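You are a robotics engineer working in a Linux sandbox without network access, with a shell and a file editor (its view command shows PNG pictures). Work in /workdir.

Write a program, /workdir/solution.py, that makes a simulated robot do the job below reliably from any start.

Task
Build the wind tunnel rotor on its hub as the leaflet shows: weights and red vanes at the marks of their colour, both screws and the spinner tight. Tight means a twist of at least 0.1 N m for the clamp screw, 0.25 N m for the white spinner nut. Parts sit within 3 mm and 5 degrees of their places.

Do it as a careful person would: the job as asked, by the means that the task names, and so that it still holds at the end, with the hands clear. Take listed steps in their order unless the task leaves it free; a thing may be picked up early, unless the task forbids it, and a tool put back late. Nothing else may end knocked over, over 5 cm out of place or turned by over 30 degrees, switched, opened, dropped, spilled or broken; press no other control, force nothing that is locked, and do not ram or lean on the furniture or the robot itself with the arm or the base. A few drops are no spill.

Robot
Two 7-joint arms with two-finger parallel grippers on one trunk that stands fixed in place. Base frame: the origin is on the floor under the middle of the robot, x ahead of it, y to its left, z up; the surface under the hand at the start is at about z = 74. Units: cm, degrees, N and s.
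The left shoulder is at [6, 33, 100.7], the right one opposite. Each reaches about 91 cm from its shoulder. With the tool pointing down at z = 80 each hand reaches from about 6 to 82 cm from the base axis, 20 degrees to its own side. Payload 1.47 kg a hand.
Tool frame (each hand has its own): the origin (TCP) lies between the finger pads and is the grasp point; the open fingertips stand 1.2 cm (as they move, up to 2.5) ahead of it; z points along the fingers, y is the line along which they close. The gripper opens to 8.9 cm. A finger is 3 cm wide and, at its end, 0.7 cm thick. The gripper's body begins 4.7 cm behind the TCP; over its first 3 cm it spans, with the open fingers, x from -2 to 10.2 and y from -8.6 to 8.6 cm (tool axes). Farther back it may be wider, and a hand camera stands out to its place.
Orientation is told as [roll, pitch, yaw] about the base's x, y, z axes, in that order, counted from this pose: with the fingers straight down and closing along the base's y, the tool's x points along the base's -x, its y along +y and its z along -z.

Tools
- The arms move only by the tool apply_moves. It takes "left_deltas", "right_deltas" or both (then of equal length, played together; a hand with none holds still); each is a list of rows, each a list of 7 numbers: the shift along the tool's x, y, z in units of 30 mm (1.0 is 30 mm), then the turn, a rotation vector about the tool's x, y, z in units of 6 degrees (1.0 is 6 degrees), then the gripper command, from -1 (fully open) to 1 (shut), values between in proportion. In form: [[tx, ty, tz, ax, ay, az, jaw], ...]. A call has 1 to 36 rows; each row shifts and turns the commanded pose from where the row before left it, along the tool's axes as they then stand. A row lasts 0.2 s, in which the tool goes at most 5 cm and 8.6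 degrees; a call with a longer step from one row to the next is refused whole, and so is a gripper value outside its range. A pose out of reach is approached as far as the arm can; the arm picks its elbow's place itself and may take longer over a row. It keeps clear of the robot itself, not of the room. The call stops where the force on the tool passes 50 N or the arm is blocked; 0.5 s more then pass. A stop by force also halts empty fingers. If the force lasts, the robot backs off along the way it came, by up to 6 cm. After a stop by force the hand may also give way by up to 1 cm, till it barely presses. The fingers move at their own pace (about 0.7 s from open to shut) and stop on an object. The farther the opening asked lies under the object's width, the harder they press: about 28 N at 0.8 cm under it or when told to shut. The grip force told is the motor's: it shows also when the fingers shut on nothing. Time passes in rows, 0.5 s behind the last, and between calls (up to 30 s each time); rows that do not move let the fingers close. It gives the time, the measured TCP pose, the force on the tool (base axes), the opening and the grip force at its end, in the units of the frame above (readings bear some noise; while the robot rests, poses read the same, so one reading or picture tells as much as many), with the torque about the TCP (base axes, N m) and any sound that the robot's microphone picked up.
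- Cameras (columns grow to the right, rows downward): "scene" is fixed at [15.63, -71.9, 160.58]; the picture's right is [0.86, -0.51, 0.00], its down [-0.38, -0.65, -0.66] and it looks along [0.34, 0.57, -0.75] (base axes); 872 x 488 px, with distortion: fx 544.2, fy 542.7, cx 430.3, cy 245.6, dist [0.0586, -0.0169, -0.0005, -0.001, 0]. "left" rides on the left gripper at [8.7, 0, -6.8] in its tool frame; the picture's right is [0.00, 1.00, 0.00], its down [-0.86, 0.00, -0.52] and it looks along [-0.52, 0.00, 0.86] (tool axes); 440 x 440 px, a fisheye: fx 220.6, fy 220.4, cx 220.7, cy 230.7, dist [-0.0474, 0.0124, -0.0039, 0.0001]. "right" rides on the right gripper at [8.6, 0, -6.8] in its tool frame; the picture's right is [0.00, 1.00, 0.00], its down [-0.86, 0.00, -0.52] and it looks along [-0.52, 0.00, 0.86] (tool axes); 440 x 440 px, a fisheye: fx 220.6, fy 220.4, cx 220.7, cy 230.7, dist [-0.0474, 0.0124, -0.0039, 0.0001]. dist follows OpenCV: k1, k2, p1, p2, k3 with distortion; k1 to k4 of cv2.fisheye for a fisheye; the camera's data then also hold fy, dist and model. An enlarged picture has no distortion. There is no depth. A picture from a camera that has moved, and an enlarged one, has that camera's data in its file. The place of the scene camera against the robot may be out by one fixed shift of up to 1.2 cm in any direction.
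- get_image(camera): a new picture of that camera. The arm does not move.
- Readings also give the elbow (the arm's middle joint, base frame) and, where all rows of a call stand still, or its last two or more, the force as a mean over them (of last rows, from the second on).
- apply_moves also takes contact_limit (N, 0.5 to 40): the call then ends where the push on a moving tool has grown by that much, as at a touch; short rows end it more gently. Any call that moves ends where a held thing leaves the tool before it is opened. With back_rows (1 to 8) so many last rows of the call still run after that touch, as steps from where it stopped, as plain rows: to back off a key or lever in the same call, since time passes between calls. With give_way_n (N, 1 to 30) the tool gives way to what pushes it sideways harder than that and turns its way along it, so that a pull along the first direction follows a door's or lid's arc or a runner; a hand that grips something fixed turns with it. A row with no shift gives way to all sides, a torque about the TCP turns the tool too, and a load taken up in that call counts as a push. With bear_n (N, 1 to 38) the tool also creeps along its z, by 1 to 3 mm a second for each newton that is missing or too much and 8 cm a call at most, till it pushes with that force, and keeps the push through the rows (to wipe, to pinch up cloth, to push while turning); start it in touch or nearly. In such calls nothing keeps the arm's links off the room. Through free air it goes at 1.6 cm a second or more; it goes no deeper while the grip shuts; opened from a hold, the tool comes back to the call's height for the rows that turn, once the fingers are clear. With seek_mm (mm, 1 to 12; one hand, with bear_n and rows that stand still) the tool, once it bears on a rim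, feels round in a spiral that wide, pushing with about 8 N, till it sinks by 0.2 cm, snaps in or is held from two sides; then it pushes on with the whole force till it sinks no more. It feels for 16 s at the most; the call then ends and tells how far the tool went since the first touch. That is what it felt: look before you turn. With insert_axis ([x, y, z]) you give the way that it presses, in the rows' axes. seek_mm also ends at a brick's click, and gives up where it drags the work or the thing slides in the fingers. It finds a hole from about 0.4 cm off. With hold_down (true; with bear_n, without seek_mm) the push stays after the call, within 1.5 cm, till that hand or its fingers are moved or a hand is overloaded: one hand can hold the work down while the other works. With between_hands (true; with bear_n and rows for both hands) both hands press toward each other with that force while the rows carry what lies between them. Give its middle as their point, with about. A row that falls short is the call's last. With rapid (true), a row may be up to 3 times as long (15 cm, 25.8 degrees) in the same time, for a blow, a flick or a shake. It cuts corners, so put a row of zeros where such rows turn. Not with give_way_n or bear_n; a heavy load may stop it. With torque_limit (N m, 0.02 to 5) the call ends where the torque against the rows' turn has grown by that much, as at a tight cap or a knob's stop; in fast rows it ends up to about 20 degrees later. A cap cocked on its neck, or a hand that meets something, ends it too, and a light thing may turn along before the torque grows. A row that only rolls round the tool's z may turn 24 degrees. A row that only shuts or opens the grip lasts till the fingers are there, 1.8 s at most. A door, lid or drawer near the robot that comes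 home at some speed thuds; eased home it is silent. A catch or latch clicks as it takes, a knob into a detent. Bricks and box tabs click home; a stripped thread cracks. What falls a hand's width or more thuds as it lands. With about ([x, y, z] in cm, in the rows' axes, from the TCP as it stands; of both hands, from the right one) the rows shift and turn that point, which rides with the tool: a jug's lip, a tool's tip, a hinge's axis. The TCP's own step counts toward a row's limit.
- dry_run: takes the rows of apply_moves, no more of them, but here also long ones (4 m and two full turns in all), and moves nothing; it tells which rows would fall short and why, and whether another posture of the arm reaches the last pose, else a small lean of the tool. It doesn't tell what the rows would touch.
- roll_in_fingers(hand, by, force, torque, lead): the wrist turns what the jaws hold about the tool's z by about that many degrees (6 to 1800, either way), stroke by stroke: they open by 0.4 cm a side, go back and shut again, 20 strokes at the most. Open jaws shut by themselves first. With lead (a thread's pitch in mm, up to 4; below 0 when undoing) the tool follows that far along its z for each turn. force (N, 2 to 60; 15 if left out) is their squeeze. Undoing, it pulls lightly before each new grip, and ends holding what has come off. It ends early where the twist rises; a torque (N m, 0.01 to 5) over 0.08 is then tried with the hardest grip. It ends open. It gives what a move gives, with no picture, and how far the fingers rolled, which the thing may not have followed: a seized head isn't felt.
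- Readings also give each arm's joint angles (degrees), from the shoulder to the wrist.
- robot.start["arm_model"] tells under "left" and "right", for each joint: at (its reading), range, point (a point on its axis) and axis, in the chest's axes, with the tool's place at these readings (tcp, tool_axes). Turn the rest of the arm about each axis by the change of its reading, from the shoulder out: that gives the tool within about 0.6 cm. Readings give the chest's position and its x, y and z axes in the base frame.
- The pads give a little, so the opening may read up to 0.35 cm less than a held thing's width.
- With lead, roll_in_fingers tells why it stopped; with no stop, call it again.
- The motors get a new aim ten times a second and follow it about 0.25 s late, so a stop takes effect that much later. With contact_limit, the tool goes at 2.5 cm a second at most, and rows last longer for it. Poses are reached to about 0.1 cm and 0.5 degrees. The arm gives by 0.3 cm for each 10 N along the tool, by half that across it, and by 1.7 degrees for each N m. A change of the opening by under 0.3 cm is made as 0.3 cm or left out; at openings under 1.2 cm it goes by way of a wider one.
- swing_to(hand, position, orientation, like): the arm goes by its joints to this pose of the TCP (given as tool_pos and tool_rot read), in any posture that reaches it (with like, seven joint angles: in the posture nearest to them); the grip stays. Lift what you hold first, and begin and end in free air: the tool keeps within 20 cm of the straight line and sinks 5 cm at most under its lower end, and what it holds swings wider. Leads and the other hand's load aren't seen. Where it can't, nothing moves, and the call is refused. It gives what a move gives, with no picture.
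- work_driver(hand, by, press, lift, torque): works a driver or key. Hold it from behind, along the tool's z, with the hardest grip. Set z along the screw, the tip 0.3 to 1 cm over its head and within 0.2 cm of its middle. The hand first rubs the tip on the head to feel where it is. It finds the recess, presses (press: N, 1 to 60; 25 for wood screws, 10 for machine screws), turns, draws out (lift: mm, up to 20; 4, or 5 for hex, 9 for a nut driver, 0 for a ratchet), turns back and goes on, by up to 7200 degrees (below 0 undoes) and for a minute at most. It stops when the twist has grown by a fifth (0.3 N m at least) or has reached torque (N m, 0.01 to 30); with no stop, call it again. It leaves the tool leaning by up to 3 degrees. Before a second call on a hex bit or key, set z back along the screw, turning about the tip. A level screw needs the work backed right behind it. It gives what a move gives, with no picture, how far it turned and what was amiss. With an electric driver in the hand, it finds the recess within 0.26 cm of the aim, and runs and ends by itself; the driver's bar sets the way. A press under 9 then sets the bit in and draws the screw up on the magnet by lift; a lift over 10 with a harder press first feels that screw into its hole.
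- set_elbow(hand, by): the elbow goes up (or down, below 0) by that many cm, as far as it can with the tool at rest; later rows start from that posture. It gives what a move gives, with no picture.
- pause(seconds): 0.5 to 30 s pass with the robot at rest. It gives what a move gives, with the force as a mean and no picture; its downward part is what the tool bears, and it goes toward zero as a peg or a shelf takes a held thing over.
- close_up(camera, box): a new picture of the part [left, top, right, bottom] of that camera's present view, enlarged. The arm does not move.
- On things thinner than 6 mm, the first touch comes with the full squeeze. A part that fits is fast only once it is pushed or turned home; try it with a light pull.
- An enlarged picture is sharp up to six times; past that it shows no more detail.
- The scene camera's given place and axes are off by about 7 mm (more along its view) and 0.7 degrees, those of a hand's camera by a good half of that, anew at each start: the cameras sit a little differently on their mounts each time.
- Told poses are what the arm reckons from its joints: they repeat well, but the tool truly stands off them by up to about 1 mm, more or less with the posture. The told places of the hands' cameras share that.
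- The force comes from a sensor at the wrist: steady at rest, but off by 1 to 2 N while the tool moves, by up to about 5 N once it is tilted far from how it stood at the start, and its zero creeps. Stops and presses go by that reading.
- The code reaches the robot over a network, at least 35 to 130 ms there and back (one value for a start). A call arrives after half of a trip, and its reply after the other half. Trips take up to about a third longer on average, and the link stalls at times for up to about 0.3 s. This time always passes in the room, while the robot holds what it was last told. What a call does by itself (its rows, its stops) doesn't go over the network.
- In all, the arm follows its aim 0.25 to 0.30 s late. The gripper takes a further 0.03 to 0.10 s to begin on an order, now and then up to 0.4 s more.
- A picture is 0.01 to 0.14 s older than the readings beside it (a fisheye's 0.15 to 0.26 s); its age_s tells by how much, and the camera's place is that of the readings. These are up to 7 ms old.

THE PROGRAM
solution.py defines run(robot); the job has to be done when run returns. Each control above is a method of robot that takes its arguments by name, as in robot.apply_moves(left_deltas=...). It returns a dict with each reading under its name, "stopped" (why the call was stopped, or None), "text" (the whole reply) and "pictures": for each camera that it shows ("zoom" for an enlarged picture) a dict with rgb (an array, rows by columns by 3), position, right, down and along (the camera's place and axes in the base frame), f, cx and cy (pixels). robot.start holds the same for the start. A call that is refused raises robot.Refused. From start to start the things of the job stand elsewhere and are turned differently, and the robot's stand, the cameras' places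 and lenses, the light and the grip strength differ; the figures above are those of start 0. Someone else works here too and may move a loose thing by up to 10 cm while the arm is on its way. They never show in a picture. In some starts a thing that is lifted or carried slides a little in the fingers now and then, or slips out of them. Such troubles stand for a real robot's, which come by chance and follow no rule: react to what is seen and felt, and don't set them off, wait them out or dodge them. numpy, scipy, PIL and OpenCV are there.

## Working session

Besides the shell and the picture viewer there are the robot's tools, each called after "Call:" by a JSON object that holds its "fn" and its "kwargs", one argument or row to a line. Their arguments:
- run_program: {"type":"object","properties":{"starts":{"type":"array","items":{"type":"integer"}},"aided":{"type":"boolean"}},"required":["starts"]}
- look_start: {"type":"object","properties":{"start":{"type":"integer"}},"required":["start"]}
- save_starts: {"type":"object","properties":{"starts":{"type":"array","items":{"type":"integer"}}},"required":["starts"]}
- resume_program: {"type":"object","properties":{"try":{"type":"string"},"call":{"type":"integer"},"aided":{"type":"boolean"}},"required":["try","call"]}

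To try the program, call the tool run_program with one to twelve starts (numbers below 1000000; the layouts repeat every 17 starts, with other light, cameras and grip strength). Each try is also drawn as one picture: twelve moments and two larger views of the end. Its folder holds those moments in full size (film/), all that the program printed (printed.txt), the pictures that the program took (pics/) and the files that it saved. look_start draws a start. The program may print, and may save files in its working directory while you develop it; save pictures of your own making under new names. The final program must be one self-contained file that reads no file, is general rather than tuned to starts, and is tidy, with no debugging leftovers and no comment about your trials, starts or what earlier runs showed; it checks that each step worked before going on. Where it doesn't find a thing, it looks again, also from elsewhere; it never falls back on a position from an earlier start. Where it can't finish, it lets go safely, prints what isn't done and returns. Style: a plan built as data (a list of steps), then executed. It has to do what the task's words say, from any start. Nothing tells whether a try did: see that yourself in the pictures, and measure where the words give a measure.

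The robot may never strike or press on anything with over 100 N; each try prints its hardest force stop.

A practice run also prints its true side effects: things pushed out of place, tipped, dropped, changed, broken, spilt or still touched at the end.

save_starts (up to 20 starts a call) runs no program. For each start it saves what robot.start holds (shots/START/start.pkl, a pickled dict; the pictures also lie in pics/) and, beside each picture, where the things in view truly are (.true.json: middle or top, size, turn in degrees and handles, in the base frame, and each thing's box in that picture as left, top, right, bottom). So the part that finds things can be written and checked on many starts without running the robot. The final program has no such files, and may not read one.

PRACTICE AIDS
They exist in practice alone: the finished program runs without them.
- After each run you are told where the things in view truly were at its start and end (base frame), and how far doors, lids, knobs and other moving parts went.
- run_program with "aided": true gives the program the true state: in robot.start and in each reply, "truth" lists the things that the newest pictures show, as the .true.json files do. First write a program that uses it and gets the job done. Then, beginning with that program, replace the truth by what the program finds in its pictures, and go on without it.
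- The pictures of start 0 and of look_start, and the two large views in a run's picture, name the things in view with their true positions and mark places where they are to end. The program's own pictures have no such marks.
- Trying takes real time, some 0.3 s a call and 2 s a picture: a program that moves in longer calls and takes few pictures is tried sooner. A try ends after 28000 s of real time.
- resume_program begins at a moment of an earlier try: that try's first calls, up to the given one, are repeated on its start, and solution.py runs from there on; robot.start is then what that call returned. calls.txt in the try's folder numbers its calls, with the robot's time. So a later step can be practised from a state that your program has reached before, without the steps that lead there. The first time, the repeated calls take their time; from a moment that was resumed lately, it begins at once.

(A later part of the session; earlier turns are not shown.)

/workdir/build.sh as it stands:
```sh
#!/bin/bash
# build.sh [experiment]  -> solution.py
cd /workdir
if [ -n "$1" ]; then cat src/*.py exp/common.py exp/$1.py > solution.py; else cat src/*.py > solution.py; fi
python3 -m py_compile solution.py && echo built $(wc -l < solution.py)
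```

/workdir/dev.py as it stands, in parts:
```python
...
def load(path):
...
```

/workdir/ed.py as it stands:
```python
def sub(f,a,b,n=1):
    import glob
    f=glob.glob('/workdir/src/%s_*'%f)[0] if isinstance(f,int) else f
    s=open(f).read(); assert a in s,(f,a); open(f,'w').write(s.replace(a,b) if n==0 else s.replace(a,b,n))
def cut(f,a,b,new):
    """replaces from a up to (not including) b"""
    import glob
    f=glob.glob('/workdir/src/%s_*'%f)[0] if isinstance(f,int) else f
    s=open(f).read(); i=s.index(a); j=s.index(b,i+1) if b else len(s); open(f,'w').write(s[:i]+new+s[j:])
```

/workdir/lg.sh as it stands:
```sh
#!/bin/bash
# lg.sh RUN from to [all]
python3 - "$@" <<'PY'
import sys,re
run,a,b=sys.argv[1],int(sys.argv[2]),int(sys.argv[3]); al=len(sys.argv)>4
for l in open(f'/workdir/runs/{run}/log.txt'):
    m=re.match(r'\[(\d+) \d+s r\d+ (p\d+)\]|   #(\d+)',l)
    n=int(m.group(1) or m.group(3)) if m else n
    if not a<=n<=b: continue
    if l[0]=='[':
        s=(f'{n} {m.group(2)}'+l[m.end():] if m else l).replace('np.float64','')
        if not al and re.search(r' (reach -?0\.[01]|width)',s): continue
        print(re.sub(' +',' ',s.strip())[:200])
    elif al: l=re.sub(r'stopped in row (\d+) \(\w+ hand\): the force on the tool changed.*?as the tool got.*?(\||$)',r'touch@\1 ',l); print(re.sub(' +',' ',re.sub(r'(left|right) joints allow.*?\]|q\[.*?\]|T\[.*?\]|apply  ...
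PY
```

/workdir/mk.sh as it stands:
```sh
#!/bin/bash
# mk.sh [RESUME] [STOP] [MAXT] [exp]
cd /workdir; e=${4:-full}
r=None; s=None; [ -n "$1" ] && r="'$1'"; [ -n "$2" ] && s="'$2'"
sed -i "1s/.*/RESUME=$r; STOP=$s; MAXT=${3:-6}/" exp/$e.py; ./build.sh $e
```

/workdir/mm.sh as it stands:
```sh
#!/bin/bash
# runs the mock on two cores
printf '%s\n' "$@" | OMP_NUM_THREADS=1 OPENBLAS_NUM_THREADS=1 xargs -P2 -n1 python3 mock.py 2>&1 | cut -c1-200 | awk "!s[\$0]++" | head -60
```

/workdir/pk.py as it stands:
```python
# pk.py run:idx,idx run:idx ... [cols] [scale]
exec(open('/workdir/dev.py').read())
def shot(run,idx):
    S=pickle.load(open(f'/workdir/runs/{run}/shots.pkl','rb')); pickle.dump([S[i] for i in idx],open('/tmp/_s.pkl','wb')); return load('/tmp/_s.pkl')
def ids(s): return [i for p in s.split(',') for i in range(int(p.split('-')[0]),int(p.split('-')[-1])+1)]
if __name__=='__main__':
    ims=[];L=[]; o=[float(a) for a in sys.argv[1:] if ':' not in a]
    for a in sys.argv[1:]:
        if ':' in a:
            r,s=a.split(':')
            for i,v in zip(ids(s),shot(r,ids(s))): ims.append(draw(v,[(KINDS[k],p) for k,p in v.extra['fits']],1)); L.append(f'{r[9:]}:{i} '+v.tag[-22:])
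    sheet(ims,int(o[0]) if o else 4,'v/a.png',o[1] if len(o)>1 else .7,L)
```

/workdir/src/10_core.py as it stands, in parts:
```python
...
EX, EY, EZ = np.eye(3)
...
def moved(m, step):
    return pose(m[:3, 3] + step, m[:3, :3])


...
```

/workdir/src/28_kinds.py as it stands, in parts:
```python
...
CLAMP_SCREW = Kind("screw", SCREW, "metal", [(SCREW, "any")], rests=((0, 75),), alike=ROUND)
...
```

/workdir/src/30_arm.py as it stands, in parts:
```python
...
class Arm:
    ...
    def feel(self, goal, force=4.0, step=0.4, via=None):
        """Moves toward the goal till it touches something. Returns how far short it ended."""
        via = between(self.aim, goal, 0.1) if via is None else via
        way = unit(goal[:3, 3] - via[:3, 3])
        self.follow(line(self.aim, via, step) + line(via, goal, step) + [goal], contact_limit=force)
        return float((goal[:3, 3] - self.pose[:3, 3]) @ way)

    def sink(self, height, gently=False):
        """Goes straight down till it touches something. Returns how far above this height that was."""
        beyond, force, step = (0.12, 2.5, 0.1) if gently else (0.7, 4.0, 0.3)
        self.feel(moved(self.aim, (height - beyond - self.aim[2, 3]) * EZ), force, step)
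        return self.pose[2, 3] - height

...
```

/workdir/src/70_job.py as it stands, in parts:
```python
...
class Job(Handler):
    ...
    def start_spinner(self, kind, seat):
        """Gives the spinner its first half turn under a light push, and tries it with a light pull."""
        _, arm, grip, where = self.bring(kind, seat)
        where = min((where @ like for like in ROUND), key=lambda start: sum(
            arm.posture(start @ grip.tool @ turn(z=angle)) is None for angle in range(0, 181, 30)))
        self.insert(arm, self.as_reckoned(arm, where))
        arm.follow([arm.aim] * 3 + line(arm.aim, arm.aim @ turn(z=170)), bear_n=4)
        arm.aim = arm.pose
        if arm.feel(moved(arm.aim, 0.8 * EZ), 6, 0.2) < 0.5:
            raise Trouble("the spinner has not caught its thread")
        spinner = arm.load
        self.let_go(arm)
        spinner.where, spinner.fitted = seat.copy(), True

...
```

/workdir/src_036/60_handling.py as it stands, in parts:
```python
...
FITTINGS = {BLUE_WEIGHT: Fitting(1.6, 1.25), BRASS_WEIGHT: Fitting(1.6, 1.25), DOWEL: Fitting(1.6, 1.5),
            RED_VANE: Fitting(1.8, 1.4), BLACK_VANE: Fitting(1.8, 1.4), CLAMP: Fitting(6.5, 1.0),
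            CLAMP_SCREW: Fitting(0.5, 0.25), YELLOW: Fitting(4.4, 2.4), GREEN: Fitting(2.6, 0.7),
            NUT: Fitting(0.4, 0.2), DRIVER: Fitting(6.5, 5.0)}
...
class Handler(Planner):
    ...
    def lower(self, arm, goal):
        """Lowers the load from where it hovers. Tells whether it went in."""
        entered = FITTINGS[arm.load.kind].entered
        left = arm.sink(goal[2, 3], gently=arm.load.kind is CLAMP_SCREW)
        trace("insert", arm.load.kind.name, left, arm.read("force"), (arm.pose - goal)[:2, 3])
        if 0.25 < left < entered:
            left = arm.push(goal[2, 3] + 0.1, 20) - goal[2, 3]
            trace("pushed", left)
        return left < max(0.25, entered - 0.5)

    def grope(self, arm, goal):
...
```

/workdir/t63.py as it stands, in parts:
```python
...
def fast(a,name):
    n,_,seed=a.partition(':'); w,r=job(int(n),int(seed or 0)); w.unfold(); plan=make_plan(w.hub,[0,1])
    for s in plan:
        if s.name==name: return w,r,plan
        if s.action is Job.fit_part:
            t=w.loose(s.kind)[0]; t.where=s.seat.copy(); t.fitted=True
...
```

```bash
cd /workdir && cat src/30_arm.py
```

```text
# ------------------------------------------------------------------ an arm

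def line(start, goal, step=3.0):
    """The poses of a straight path, one for each row."""
    far, angle = gap(start, goal)
    n = max(1, math.ceil(max(far / step, angle / min(8.0, 3 * step + 1))))
    return [between(start, goal, k / n) for k in range(1, n + 1)]


def through(corners, step):
    """The poses of a path that goes straight from corner to corner."""
    return [where for a, b in zip(corners, corners[1:]) if gap(a, b)[0] > 1e-6 for where in line(a, b, step)]


class Arm:
    """One arm with its gripper and camera."""

    def __init__(self, robot, name):
        start = robot.start
        self.robot, self.name, self.reading = robot, name, start
        self.side = 1.0 if name == "left" else -1.0
        chest = pose(start["chest position"], np.array(start["chest axes"], float).T)
        self.chain = Chain(start["arm_model"][name], chest)
        self.home = upright((33, 45 * self.side, 114), 180 + 20 * self.side)
        self.aim, self.opening = self.pose, FULL_OPENING
        self.lens = start["pictures"][name]
        self.mount, self.fix = inv(self.pose) @ View(self.lens).told, np.eye(4)
        self.balance = np.ones(3, np.float32)
        self.trail = [self.aim]             # its last way across the bench
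        self.hub = None                     # the hub's pose as this arm reckons it
        self.load, self.grip = None, None   # what it holds, and how

    def read(self, what):
        return np.array(self.reading[f"{self.name}_{what}"], float)

    @property
    def pose(self):
        r = Rotation.from_euler("xyz", self.read("tool_rot"), degrees=True).as_matrix()
        return pose(self.read("tool_pos"), r @ DOWN)

    @property
    def width(self):
        return float(self.read("gripper_width"))

    @property
    def joints(self):
        return self.read("joint angles")

    @property
    def camera(self):
        """The camera's pose in the tool's frame."""
        return self.mount @ self.fix

    @property
    def skin(self):
        """Points on the hand and its load, or on the empty hand as it is and is to be, in the tool's frame."""
        if self.load:
            return np.vstack([hand(round(self.width, 1)).skin, carried(inv(self.grip.tool), self.load.kind.skin)])
        return np.vstack([hand(width).skin for width in {round(self.width, 1), round(self.opening, 1)}])

    @property
    def bulk(self):
        """The hand, its load and the forearm, as things that the other arm has to avoid."""
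        return [Thing(hand(round(self.width, 1)), self.pose), Thing(FOREARM, self.chain.forearm(self.joints)),
                *([self.load] if self.load else [])]

    def bearing(self, point):
        return heading(np.asarray(point) - self.chain.shoulder)

    def posture(self, goal):
        """Joint angles for this pose if it is within easy reach, else None."""
        q = self.chain.solve(goal)
        return q if q is not None and abs(q[6]) < 160 else None

    def has_strayed(self):
        """Whether the joints have drifted far from the posture that the plans count on."""
        q = self.chain.solve(self.aim)
        return q is not None and np.abs(q - self.joints).max() > 60

    # Moving.

    def follow(self, path, **options):
        """Plays a list of poses. Returns why it was stopped, or None."""
        jaw = float(np.clip(1 - 2 * self.opening / FULL_OPENING, -1, 1))
        for i in range(0, len(path), 36):
            part = path[i:i + 36]
            steps = [inv(a) @ b for a, b in zip([self.aim] + part, part)]
            rows = [[*map(float, step[:3, 3] / 3), *map(float, rotv(step) / 6), jaw] for step in steps]
            self.reading = self.robot.apply_moves(**{self.name + "_deltas": rows}, **options)
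            stopped = self.reading["stopped"]
            self.aim = self.pose if stopped else part[-1]
            self.keep_track()
            if stopped:
                return stopped
        return None

    def keep_track(self):
        """Notes where the load is now, or that it is gone."""
        if self.load:
            self.load.where = self.pose @ inv(self.grip.tool)
            if self.width < 0.4 * self.grip.width:
                thing, self.load = self.load, None
                thing.sure = False
                raise Trouble(f"the {thing.kind.name} slipped out of the {self.name} hand")

    def call(self, control, **arguments):
        """Runs one of the robot's own routines with this hand. Returns its report."""
        self.reading = getattr(self.robot, control)(hand=self.name, **arguments)
        self.aim = self.pose
        self.keep_track()
        return self.reading["text"]

    def go(self, path, within=0.3):
        """Moves through free air, and corrects the end till it is within so many cm."""
        goal, idle = path[-1], self.read("force")
        for _ in range(4):
            if self.follow(path + [goal]) or norm(self.read("force") - idle) > 10:
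                self.relax()
                raise Trouble(f"the {self.name} arm met something on its way")
            far, angle = gap(self.pose, goal)
            self.aim = between(self.aim, self.pose, 1.0 if far > 0.2 or angle > 1 else 0.6)
            if far < within and angle < 0.4 + 4 * within:
                return
            path = line(self.aim, goal)
        if far > within + 0.3 or angle > 3:
            raise Trouble(f"the {self.name} arm fell {far:.1f} cm and {angle:.0f} degrees short")

    def move(self, goal, step=3.0, within=0.3):
        self.go(line(self.aim, goal, step), within)

    def feel(self, goal, force=4.0, step=0.4, via=None):
        """Moves toward the goal till it touches something. Returns how far short it ended."""
        via = between(self.aim, goal, 0.1) if via is None else via
        way = unit(goal[:3, 3] - via[:3, 3])
        self.follow(line(self.aim, via, step) + line(via, goal, step) + [goal], contact_limit=force)
        return float((goal[:3, 3] - self.pose[:3, 3]) @ way)

    def sink(self, height, gently=False):
        """Goes straight down till it touches something. Returns how far above this height that was."""
        beyond, force, step = (0.12, 2.5, 0.1) if gently else (0.7, 4.0, 0.3)
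        self.feel(moved(self.aim, (height - beyond - self.aim[2, 3]) * EZ), force, step)
        return self.pose[2, 3] - height

    def relax(self):
        """Ends a push: a move that is stopped at once takes the arm's aim back to where it stands."""
        self.follow([moved(self.aim, 0.4 * unit(self.read("force")))], contact_limit=1)
        self.aim = self.pose

    def push(self, height, force):
        """Presses down till the tool is at this height or bears this force. Returns the height reached.

        The arm gives sideways under the load; that is made up for, so that the push stays straight.
        What sticks under the full force is rocked a little, as it may be cocked in its hole.
        """
        start, idle, sways = self.pose, self.read("force"), [0, 45]
        for _ in range(30):
            load = self.read("force") - idle
            stuck = load[2] > force - 2
            if self.pose[2, 3] < height or stuck and not sways:
                break
            step = (start - self.pose)[:3, 3] + 0.03 * load
            step[2] = -min(0.35, (force - load[2]) / 25)
            path = line(self.aim, moved(self.aim, step), 0.12)
            if stuck:
                first, end = sways.pop(), path[-1]
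                path += through([end, *(moved(end, ray(first + a, 0.15)) for a in (0, 180, 90, 270)), end], 0.1)
            if self.follow(path):
                break
        reached = self.pose[2, 3]
        self.follow(line(self.aim, between(self.aim, self.pose, 0.85), 0.5))
        self.relax()
        return reached

    def seek(self, radius):
        """Feels round for a hole under the load."""
        down = self.aim[:3, :3].T @ -EZ
        if not self.follow([self.aim] * 3, bear_n=8, seek_mm=10 * radius, insert_axis=down.tolist()):
            self.relax()

    def open(self, opening):
        self.opening = min(opening, FULL_OPENING)
        self.follow([self.aim] * 3)

    def glide(self, start, goal, step=3.0):
        """A straight path on which the wrist turns the way that its joints allow."""
        q0, q1 = self.joints, self.chain.solve(goal, margin=0)
        if q1 is None:
            return line(start, goal, step)
        e0, e1 = (rotv(inv(self.chain.forward(q)[0]) @ p) for q, p in ((q0, start), (q1, goal)))
        fine = [start]
        for s in np.linspace(0, 1, 13)[1:]:
            r = self.chain.forward(q0 + (q1 - q0) * s)[0][:3, :3] @ rotm(e0 + (e1 - e0) * s)
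            fine += line(fine[-1], pose(start[:3, 3] * (1 - s) + goal[:3, 3] * s, r), 0.4)
        rows = [start]
        for here, after in zip(fine[1:], fine[2:]):
            far, angle = gap(rows[-1], after)
            if far > step or angle > 8.3:
                rows.append(here)
        return rows[1:] + [goal]

    def swing(self, goal):
        """Goes by the joints, into the posture that the plans count on."""
        q = self.posture(goal)
        if np.abs(q - self.joints).max() > 15:
            angles = Rotation.from_matrix(goal[:3, :3] @ DOWN).as_euler("xyz", degrees=True)
            with contextlib.suppress(self.robot.Refused):
                self.call("swing_to", position=goal[:3, 3].tolist(), orientation=angles.tolist(), like=q.tolist())

    # Looking.

    def close_up(self, points, border=0.0):
        """An enlarged picture that holds these points and a border (cm) round them."""
        c = put(inv(self.pose @ self.camera), np.atleast_2d(points))
        depth = np.maximum(c[:, 2:], 1.0)
        low, high = ((c[:, :2] - border) / depth).min(0), ((c[:, :2] + border) / depth).max(0)
        part = self.box_for(np.clip((low + high) / 2, -1.1, 1.1), np.clip((high - low).max() / 2, 0.165, 1.2))
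        view = View(self.robot.close_up(camera=self.name, box=part)["pictures"]["zoom"], self.fix)
        view.balance, view.tool = self.balance, view.told @ inv(self.mount)
        view.fingers = placed(view.tool, finger_pieces(self.width) + [PALM])
        return view

    def box_for(self, middle, half):
        """The part of the fisheye picture whose enlargement is this square of the image plane."""
        lens, s, one = self.lens, np.linspace(-1, 1, 9), np.ones(9)

        def side(x, y):
            xy = middle + half * np.c_[x, y]
            r = np.maximum(np.linalg.norm(xy, axis=1, keepdims=True), 1e-9)
            bent = sum(k * np.arctan(r) ** (2 * i + 1) for i, k in enumerate([1, *lens["dist"]]))
            return xy * bent / r * (lens["f"], lens["fy"]) + (lens["cx"], lens["cy"])
        low = np.array([side(-one, s)[:, 0].max(), side(s, -one)[:, 1].max()])
        high = np.array([side(one, s)[:, 0].min(), side(s, one)[:, 1].min()])
        centre, last = (low + high) / 2, np.array(lens["rgb"].shape[1::-1]) - 1
        corners = np.clip([np.minimum(low, centre - 12), np.maximum(high, centre + 12)], 0, last)
        return [int(round(v)) for v in corners.ravel()]

    def viewpoints(self, target, toward, distance):
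        """Tool poses that put the camera at this distance from the target, the likeliest first.

        toward is the wanted direction from the target to the camera.
        """
        bearing, choices = self.bearing(target), []
        leans = [(0, 0), *itertools.product((15, 30, 45), range(0, 360, 45))]
        for (lean, aside), spin in itertools.product(leans, range(-135, 136, 15)):
            r = rotm(ray(bearing + aside - 90, lean)) @ rotm((0, 0, bearing + 180 + spin)) @ DOWN
            for sight in (12, 22, 32):
                look = rotm((0, -sight, 0)) @ EZ
                miss = math.degrees(math.acos(np.clip(-(r @ look) @ unit(toward), -1, 1)))
                cost = miss + 0.4 * lean - 4 * (r[:, 0] @ self.aim[:3, 0])
                choices.append((cost, pose(target - r @ (self.camera[:3, 3] + look * distance), r)))
        return [where for _, where in sorted(choices, key=lambda c: c[0])]
```

```bash
cd /workdir && ./lg.sh 037_start79 818 826 a; ./lg.sh 037_start79 890 925 a | cut -c1-170; python3 pk.py 037_start79:205-210 3 .8
```

```text
 #818 r 2 p[46.57 -9.72 86.22] r[0.0 0.1 91.6] F[-0.1 -0.4 -0.4] w1.04 g28.1 
 #819 r 2 p[46.57 -9.84 86.11] r[0.0 0.1 91.6] F[-0.3 -0.2 -0.3] w1.04 g28.1 
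 #820 r 2 p[46.55 -9.73 86.23] r[-0.1 0.1 91.6] F[-0.3 -0.4 -0.3] w1.04 g27.6 
 #821 r 2 p[46.54 -9.71 86.1] r[0.0 0.1 91.6] F[-0.2 -0.3 -0.4] w1.04 g27.8 
 #822 r 11 contact_limit: 2.5 p[46.58 -9.73 85.55] r[-0.1 0.1 91.6] F[0.3 -0.3 0.0] w1.04 g27.6 touch@8 touch@8
822 p190 insert screw 0.31 [ 0.3 -0.3 0. ] [0.03 0.04]
 #823 r 3 p[46.58 -9.74 85.56] r[0.0 0.0 91.7] F[5.1 4.5 -12.0] w1.04 g28.1 
 #824 r 1 contact_limit: 1 p[46.58 -9.74 85.56] r[0.0 0.0 91.7] F[0.3 -0.1 -0.9] w1.04 g27.8 touch@1 touch@1
824 p190 TROUBLE fit screw 2 the right arm met something on its way
 #825 r 5 contact_limit: 25 p[46.56 -9.75 87.11] r[0.0 0.0 91.7] F[0.0 -0.2 -0.2] w0.0 g22.7 stopped in row 5 (right hand): the held thing left the tool; the commanded pose is now the measured one | stopped in row 5 (right hand): the held thing left the tool; 
825 p190 TROUBLE free the hands the screw slipped out of the right hand
 #826 r 5 p[46.61 -9.75 94.64] r[0.0 0.0 91.7] F[0.0 -0.3 -0.3] w0.0 g22.6 
826 p190 STEP fit screw 2
 #890 r 6 p[44.13 -48.11 100.8] r[0.7 -0.2 54.3] F[0.1 -0.3 -0.6] w4.85 g0.1 
890 p205 STEP fit yellow ring 1
890 p205 route yellow ring [51.8 13.83 74.9 ] [('left', 5.35, 2.0)]
 #891 r 17 p[33.0 -44.97 113.98] r[0.1 0.2 159.9] F[-0.2 -0.5 -0.2] w4.85 g0.1 
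 #892 swing r 0 p[32.96 -44.95 113.98] r[0.0 0.1 159.9] F[-0.1 -0.4 -0.3] w4.85 g0.1 
 #893 l 19 p[51.97 13.92 84.12] r[0.4 0.1 -83.9] F[0.1 0.2 -0.7] w6.76 g0.1 
894 p206 sight yellow ring [-0.03 -0.02] 0.34 0.72
 #895 l 17 contact_limit: 4.0 p[51.82 13.84 76.6] r[0.0 0.0 -83.4] F[0.1 0.0 -0.5] w6.76 g0.1 
895 p206 reach 0.02 [ 0.02 0.05 -0.02]
896 p207 sight yellow ring [-0.44 -0.47] 0.12 0.09
 #897 l 4 p[51.78 13.84 84.05] r[-0.1 0.1 -83.3] F[0.3 0.0 -0.8] w6.76 g0.1 
898 p208 sight yellow ring [0. 0.] 0.00 0.00
898 p208 TROUBLE fit yellow ring 1 the yellow ring is not where it was
898 p208 STEP fit yellow ring 1
 #899 l 33 p[49.19 14.11 85.36] r[-14.6 -3.7 97.8] F[0.3 0.1 -0.7] w8.87 g0.1 
 #900 l 1 p[49.19 14.11 85.37] r[-14.6 -3.7 97.8] F[0.4 0.1 -0.7] w8.87 g0.1 
 #902 l 19 p[33.05 45.08 114.04] r[0.1 0.2 -159.8] F[0.1 0.2 -0.8] w8.87 g0.1 
 #903 swing l 0 p[33.02 44.99 113.99] r[0.1 0.1 -159.8] F[0.3 0.1 -0.6] w8.87 g0.1 
 #904 l 17 p[48.98 20.81 84.93] r[0.1 14.7 112.0] F[0.1 0.1 -0.7] w8.87 g0.1 
 #905 l 1 p[48.97 20.84 84.95] r[0.1 14.7 112.0] F[0.3 -0.1 -0.8] w8.87 g0.2 
 #907 l 19 p[52.12 15.51 83.99] r[-0.1 -0.2 -112.8] F[0.2 0.0 -0.6] w8.87 g0.1 
 #908 l 1 p[52.11 15.53 84.0] r[-0.1 -0.2 -112.9] F[0.1 0.1 -0.6] w8.87 g0.1 
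909 p211 examined yellow ring [51.77 13.82 74.9 ]
 #910 l 29 p[48.02 4.23 97.74] r[0.0 0.0 67.4] F[0.2 -0.2 -0.7] w8.87 g0.0 
 #911 l 1 p[48.01 4.23 97.73] r[0.0 0.0 67.5] F[0.1 -0.1 -0.8] w8.87 g0.0 
 #913 l 8 p[55.16 21.52 101.29] r[-0.1 14.8 67.3] F[0.1 -0.2 -0.9] w8.87 g0.0 
 #914 l 1 p[55.14 21.48 101.26] r[0.0 14.8 67.3] F[0.2 -0.1 -0.9] w8.87 g0.1 
 #916 l 29 p[55.51 23.36 97.76] r[-0.2 -0.2 -112.9] F[0.1 0.0 -0.8] w8.87 g0.2 
 #917 l 1 p[55.5 23.35 97.76] r[-0.2 -0.2 -113.0] F[0.2 -0.1 -0.7] w8.87 g0.1 
 #919 l 22 p[52.63 20.25 84.06] r[0.1 -0.2 76.8] F[0.2 -0.1 -0.6] w8.87 g0.0 
 #920 l 1 p[52.66 20.25 84.09] r[0.0 -0.2 76.9] F[0.1 -0.1 -0.7] w8.87 g0.1 
 #922 l 5 p[54.75 29.24 85.05] r[-0.2 15.1 76.8] F[0.2 0.0 -0.9] w8.87 g0.1 
 #923 l 1 p[54.74 29.24 85.06] r[-0.2 15.0 76.8] F[0.1 -0.1 -0.9] w8.87 g0.0 
 #925 l 29 p[52.87 23.62 83.95] r[0.1 0.1 -103.4] F[0.3 0.0 -0.7] w8.87 g0.1 
```

View /workdir/v/a.png

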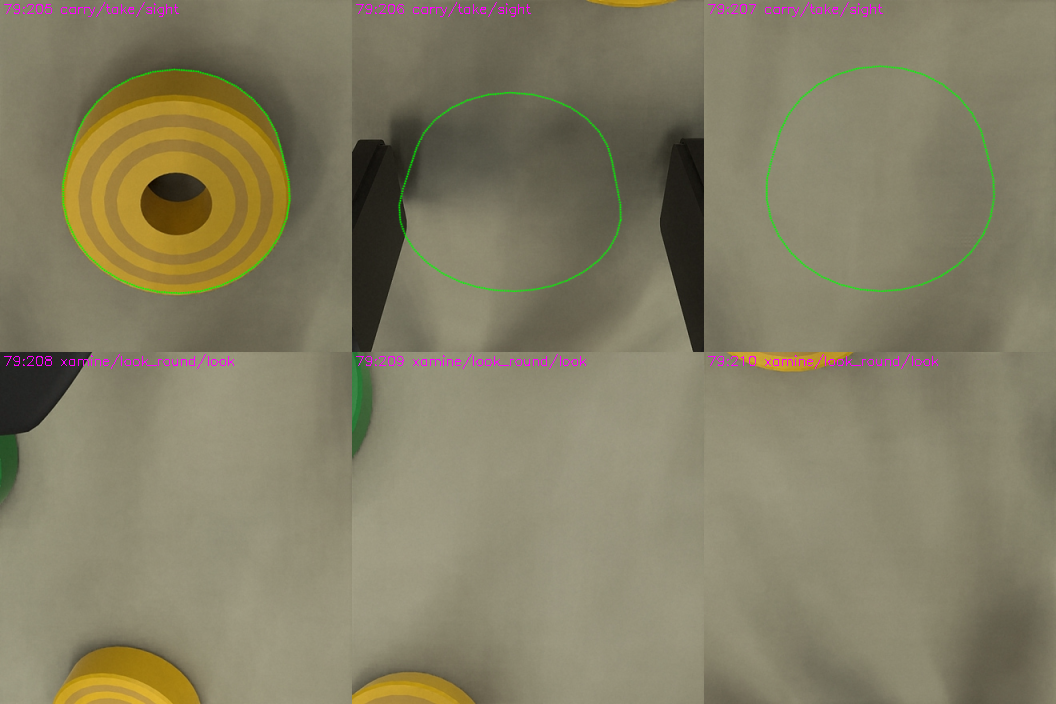

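```bash
cd /workdir && PYTHONPATH=. python3 - <<'E'
from ed import *
sub(60,"""        entered = FITTINGS[arm.load.kind].entered
        left = arm.sink(goal[2, 3], gently=arm.load.kind is CLAMP_SCREW)
""","""        entered, is_screw = FITTINGS[arm.load.kind].entered, arm.load.kind is CLAMP_SCREW
        left = arm.sink(goal[2, 3], gently=is_screw)
""")
sub(60,"""        return left < max(0.25, entered - 0.5)
""","""        return left < max(0.25, entered - 0.5) or is_screw and arm.is_held()
""")
sub(30,"""    def relax(self):""","""    def is_held(self):
        \"\"\"Tries with a light pull whether the load is fast.\"\"\"
        return self.feel(moved(self.aim, 0.8 * EZ), 6, 0.2) > 0.5

    def relax(self):""")
sub(70,"""        if arm.feel(moved(arm.aim, 0.8 * EZ), 6, 0.2) < 0.5:
""","""        if not arm.is_held():
""")
E
grep -a -B6 -A4 "TROUBLE" runs/037_start70/log.txt | grep -a "^\[" | cut -c1-150 | grep -a -B4 -A3 "made out"; grep -a "TROUBLE" runs/037_start74/log.txt runs/037_start71/log.txt
```

```text
[576 1281s r1351 p118] insert screw 0.01 [-0.3 -1.1  2. ] [0.01 0.04]
[579 1284s r1354 p119] sight screw [-0.03 -0.4 ] 0.07 0.71
[579 1284s r1354 p119] TROUBLE fit screw 1 the screw is not to be made out in its hole
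[580 1286s r1355 p119] STEP fit screw 1
runs/037_start74/log.txt:[475 1010s r1045 p98] TROUBLE fit black vane 6 the right forearm has no room on the way to the black vane
runs/037_start71/log.txt:[280 570s r616 p68] TROUBLE fit dowel pin 2 the fingers closed to 0.0 cm, which is not the dowel pin's width
runs/037_start71/log.txt:[733 1677s r1716 p159] TROUBLE fit yellow ring 1 the yellow ring slipped out of the left hand
```

```bash
cd /workdir && ./lg.sh 037_start71 255 300; ./lg.sh 037_start74 465 510; grep -a "stock" runs/037_start71/log.txt | cut -c200-; python3 pk.py 037_start70:118 037_start71:63-67 3 .8
```

```text
257 p64 insert dowel pin 1.32 [ 0.4 -0.1 0. ] [0.03 0.04]
266 p64 pushed -0.00
270 p64 height dowel pin -0.06
271 p64 STEP fit dowel pin 2
271 p64 route dowel pin [36.07 19.72 76.8 ] [('right', 1.2, 1.6)]
273 p65 sight dowel pin [-0.11 -0.14] 0.18 0.37
275 p66 sight dowel pin [0. 0.] 0.00 0.00
277 p67 sight dowel pin [-0.07 -0.01] 0.27 0.37
279 p68 sight dowel pin [-0.24 -0.06] 0.04 0.18
281 p68 STEP fit dowel pin 2
291 p71 examined dowel pin [35.89 19.57 76.8 ] [ 5.23 5.69 -2.2 ] 90.00 0.21
300 p74 examined dowel pin [41.12 25.27 74.6 ] [-0.32 -0.6 1.6 ] 0.00 0.97
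300 p74 route dowel pin [40.8 24.66 76.2 ] [('left', 1.2, (1.8))]
473 p97 examined black vane [ 82.51 -34.86 75.19] [ 0. -0.02 0. ] 75.52 0.95
473 p97 route black vane [ 82.51 -34.88 75.19] [('right', 0.5, (3.5)), ('left', 1.8, 4.6)]
475 p98 sight black vane [-0.01 0.07] 0.38 0.67
475 p98 TROUBLE fit black vane 6 the right forearm has no room on the way to the black vane
475 p98 STEP fit black vane 6
475 p98 route black vane [ 82.48 -34.81 75.19] [('right', 3.2, 1.5), ('left', 0.5, 0), ('right', 1.8, 2.0)]
479 p99 sight black vane [-0.05 -0.04] 0.32 0.87
481 p100 sight black vane [0.04 0.02] 0.17 0.87
488 p102 handover [ 0.03 -0.03 0.08] [-1.22 0.69 -1.33] 0.62
497 p104 handover [-0.18 0.02 -0.03] [ 1.61 -0.76 0.46] 0.58
504 p105 load [ 0.03 0.04 -0.04] 0.00 0.78
507 p105 insert black vane 0.15 [0.3 0.8 0. ] [0.02 0.04]
 spinn:0.74 blue :1.00 blue :0.63 brass:0.78 brass:0.68 dowel:0.73 dowel:0.57 screw:0.58 screw:0.89
```

View /workdir/v/a.png

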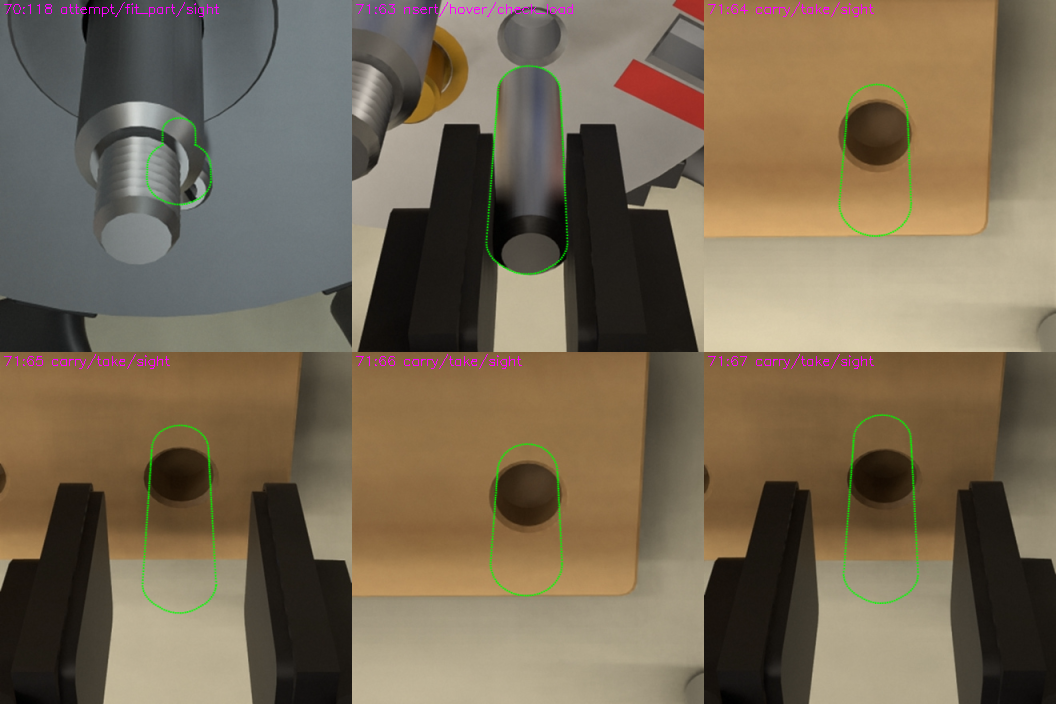

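```bash
cd /workdir && export OMP_NUM_THREADS=1; ./mm.sh 1 2 5 7 2>&1 | tail -20; ./mk.sh "" "" 14
```

```text
2 ok 64s calls 390 rows 4478 swings 15 aside 1 forearm 5.0 high [ 7. 12.]
1 ok 76s calls 433 rows 5076 swings 16 aside 2 forearm 2.8 high [ 6. 11.]
5 ok 51s calls 377 rows 4405 swings 13 aside 1 forearm 2.0 high [ 6. 13.]
7 ok 67s calls 441 rows 5101 swings 25 aside 3 forearm 3.1 high [ 6. 14.] 
    black vane 6: the right forearm has no room on the way to the black vane x1
built 2607
```

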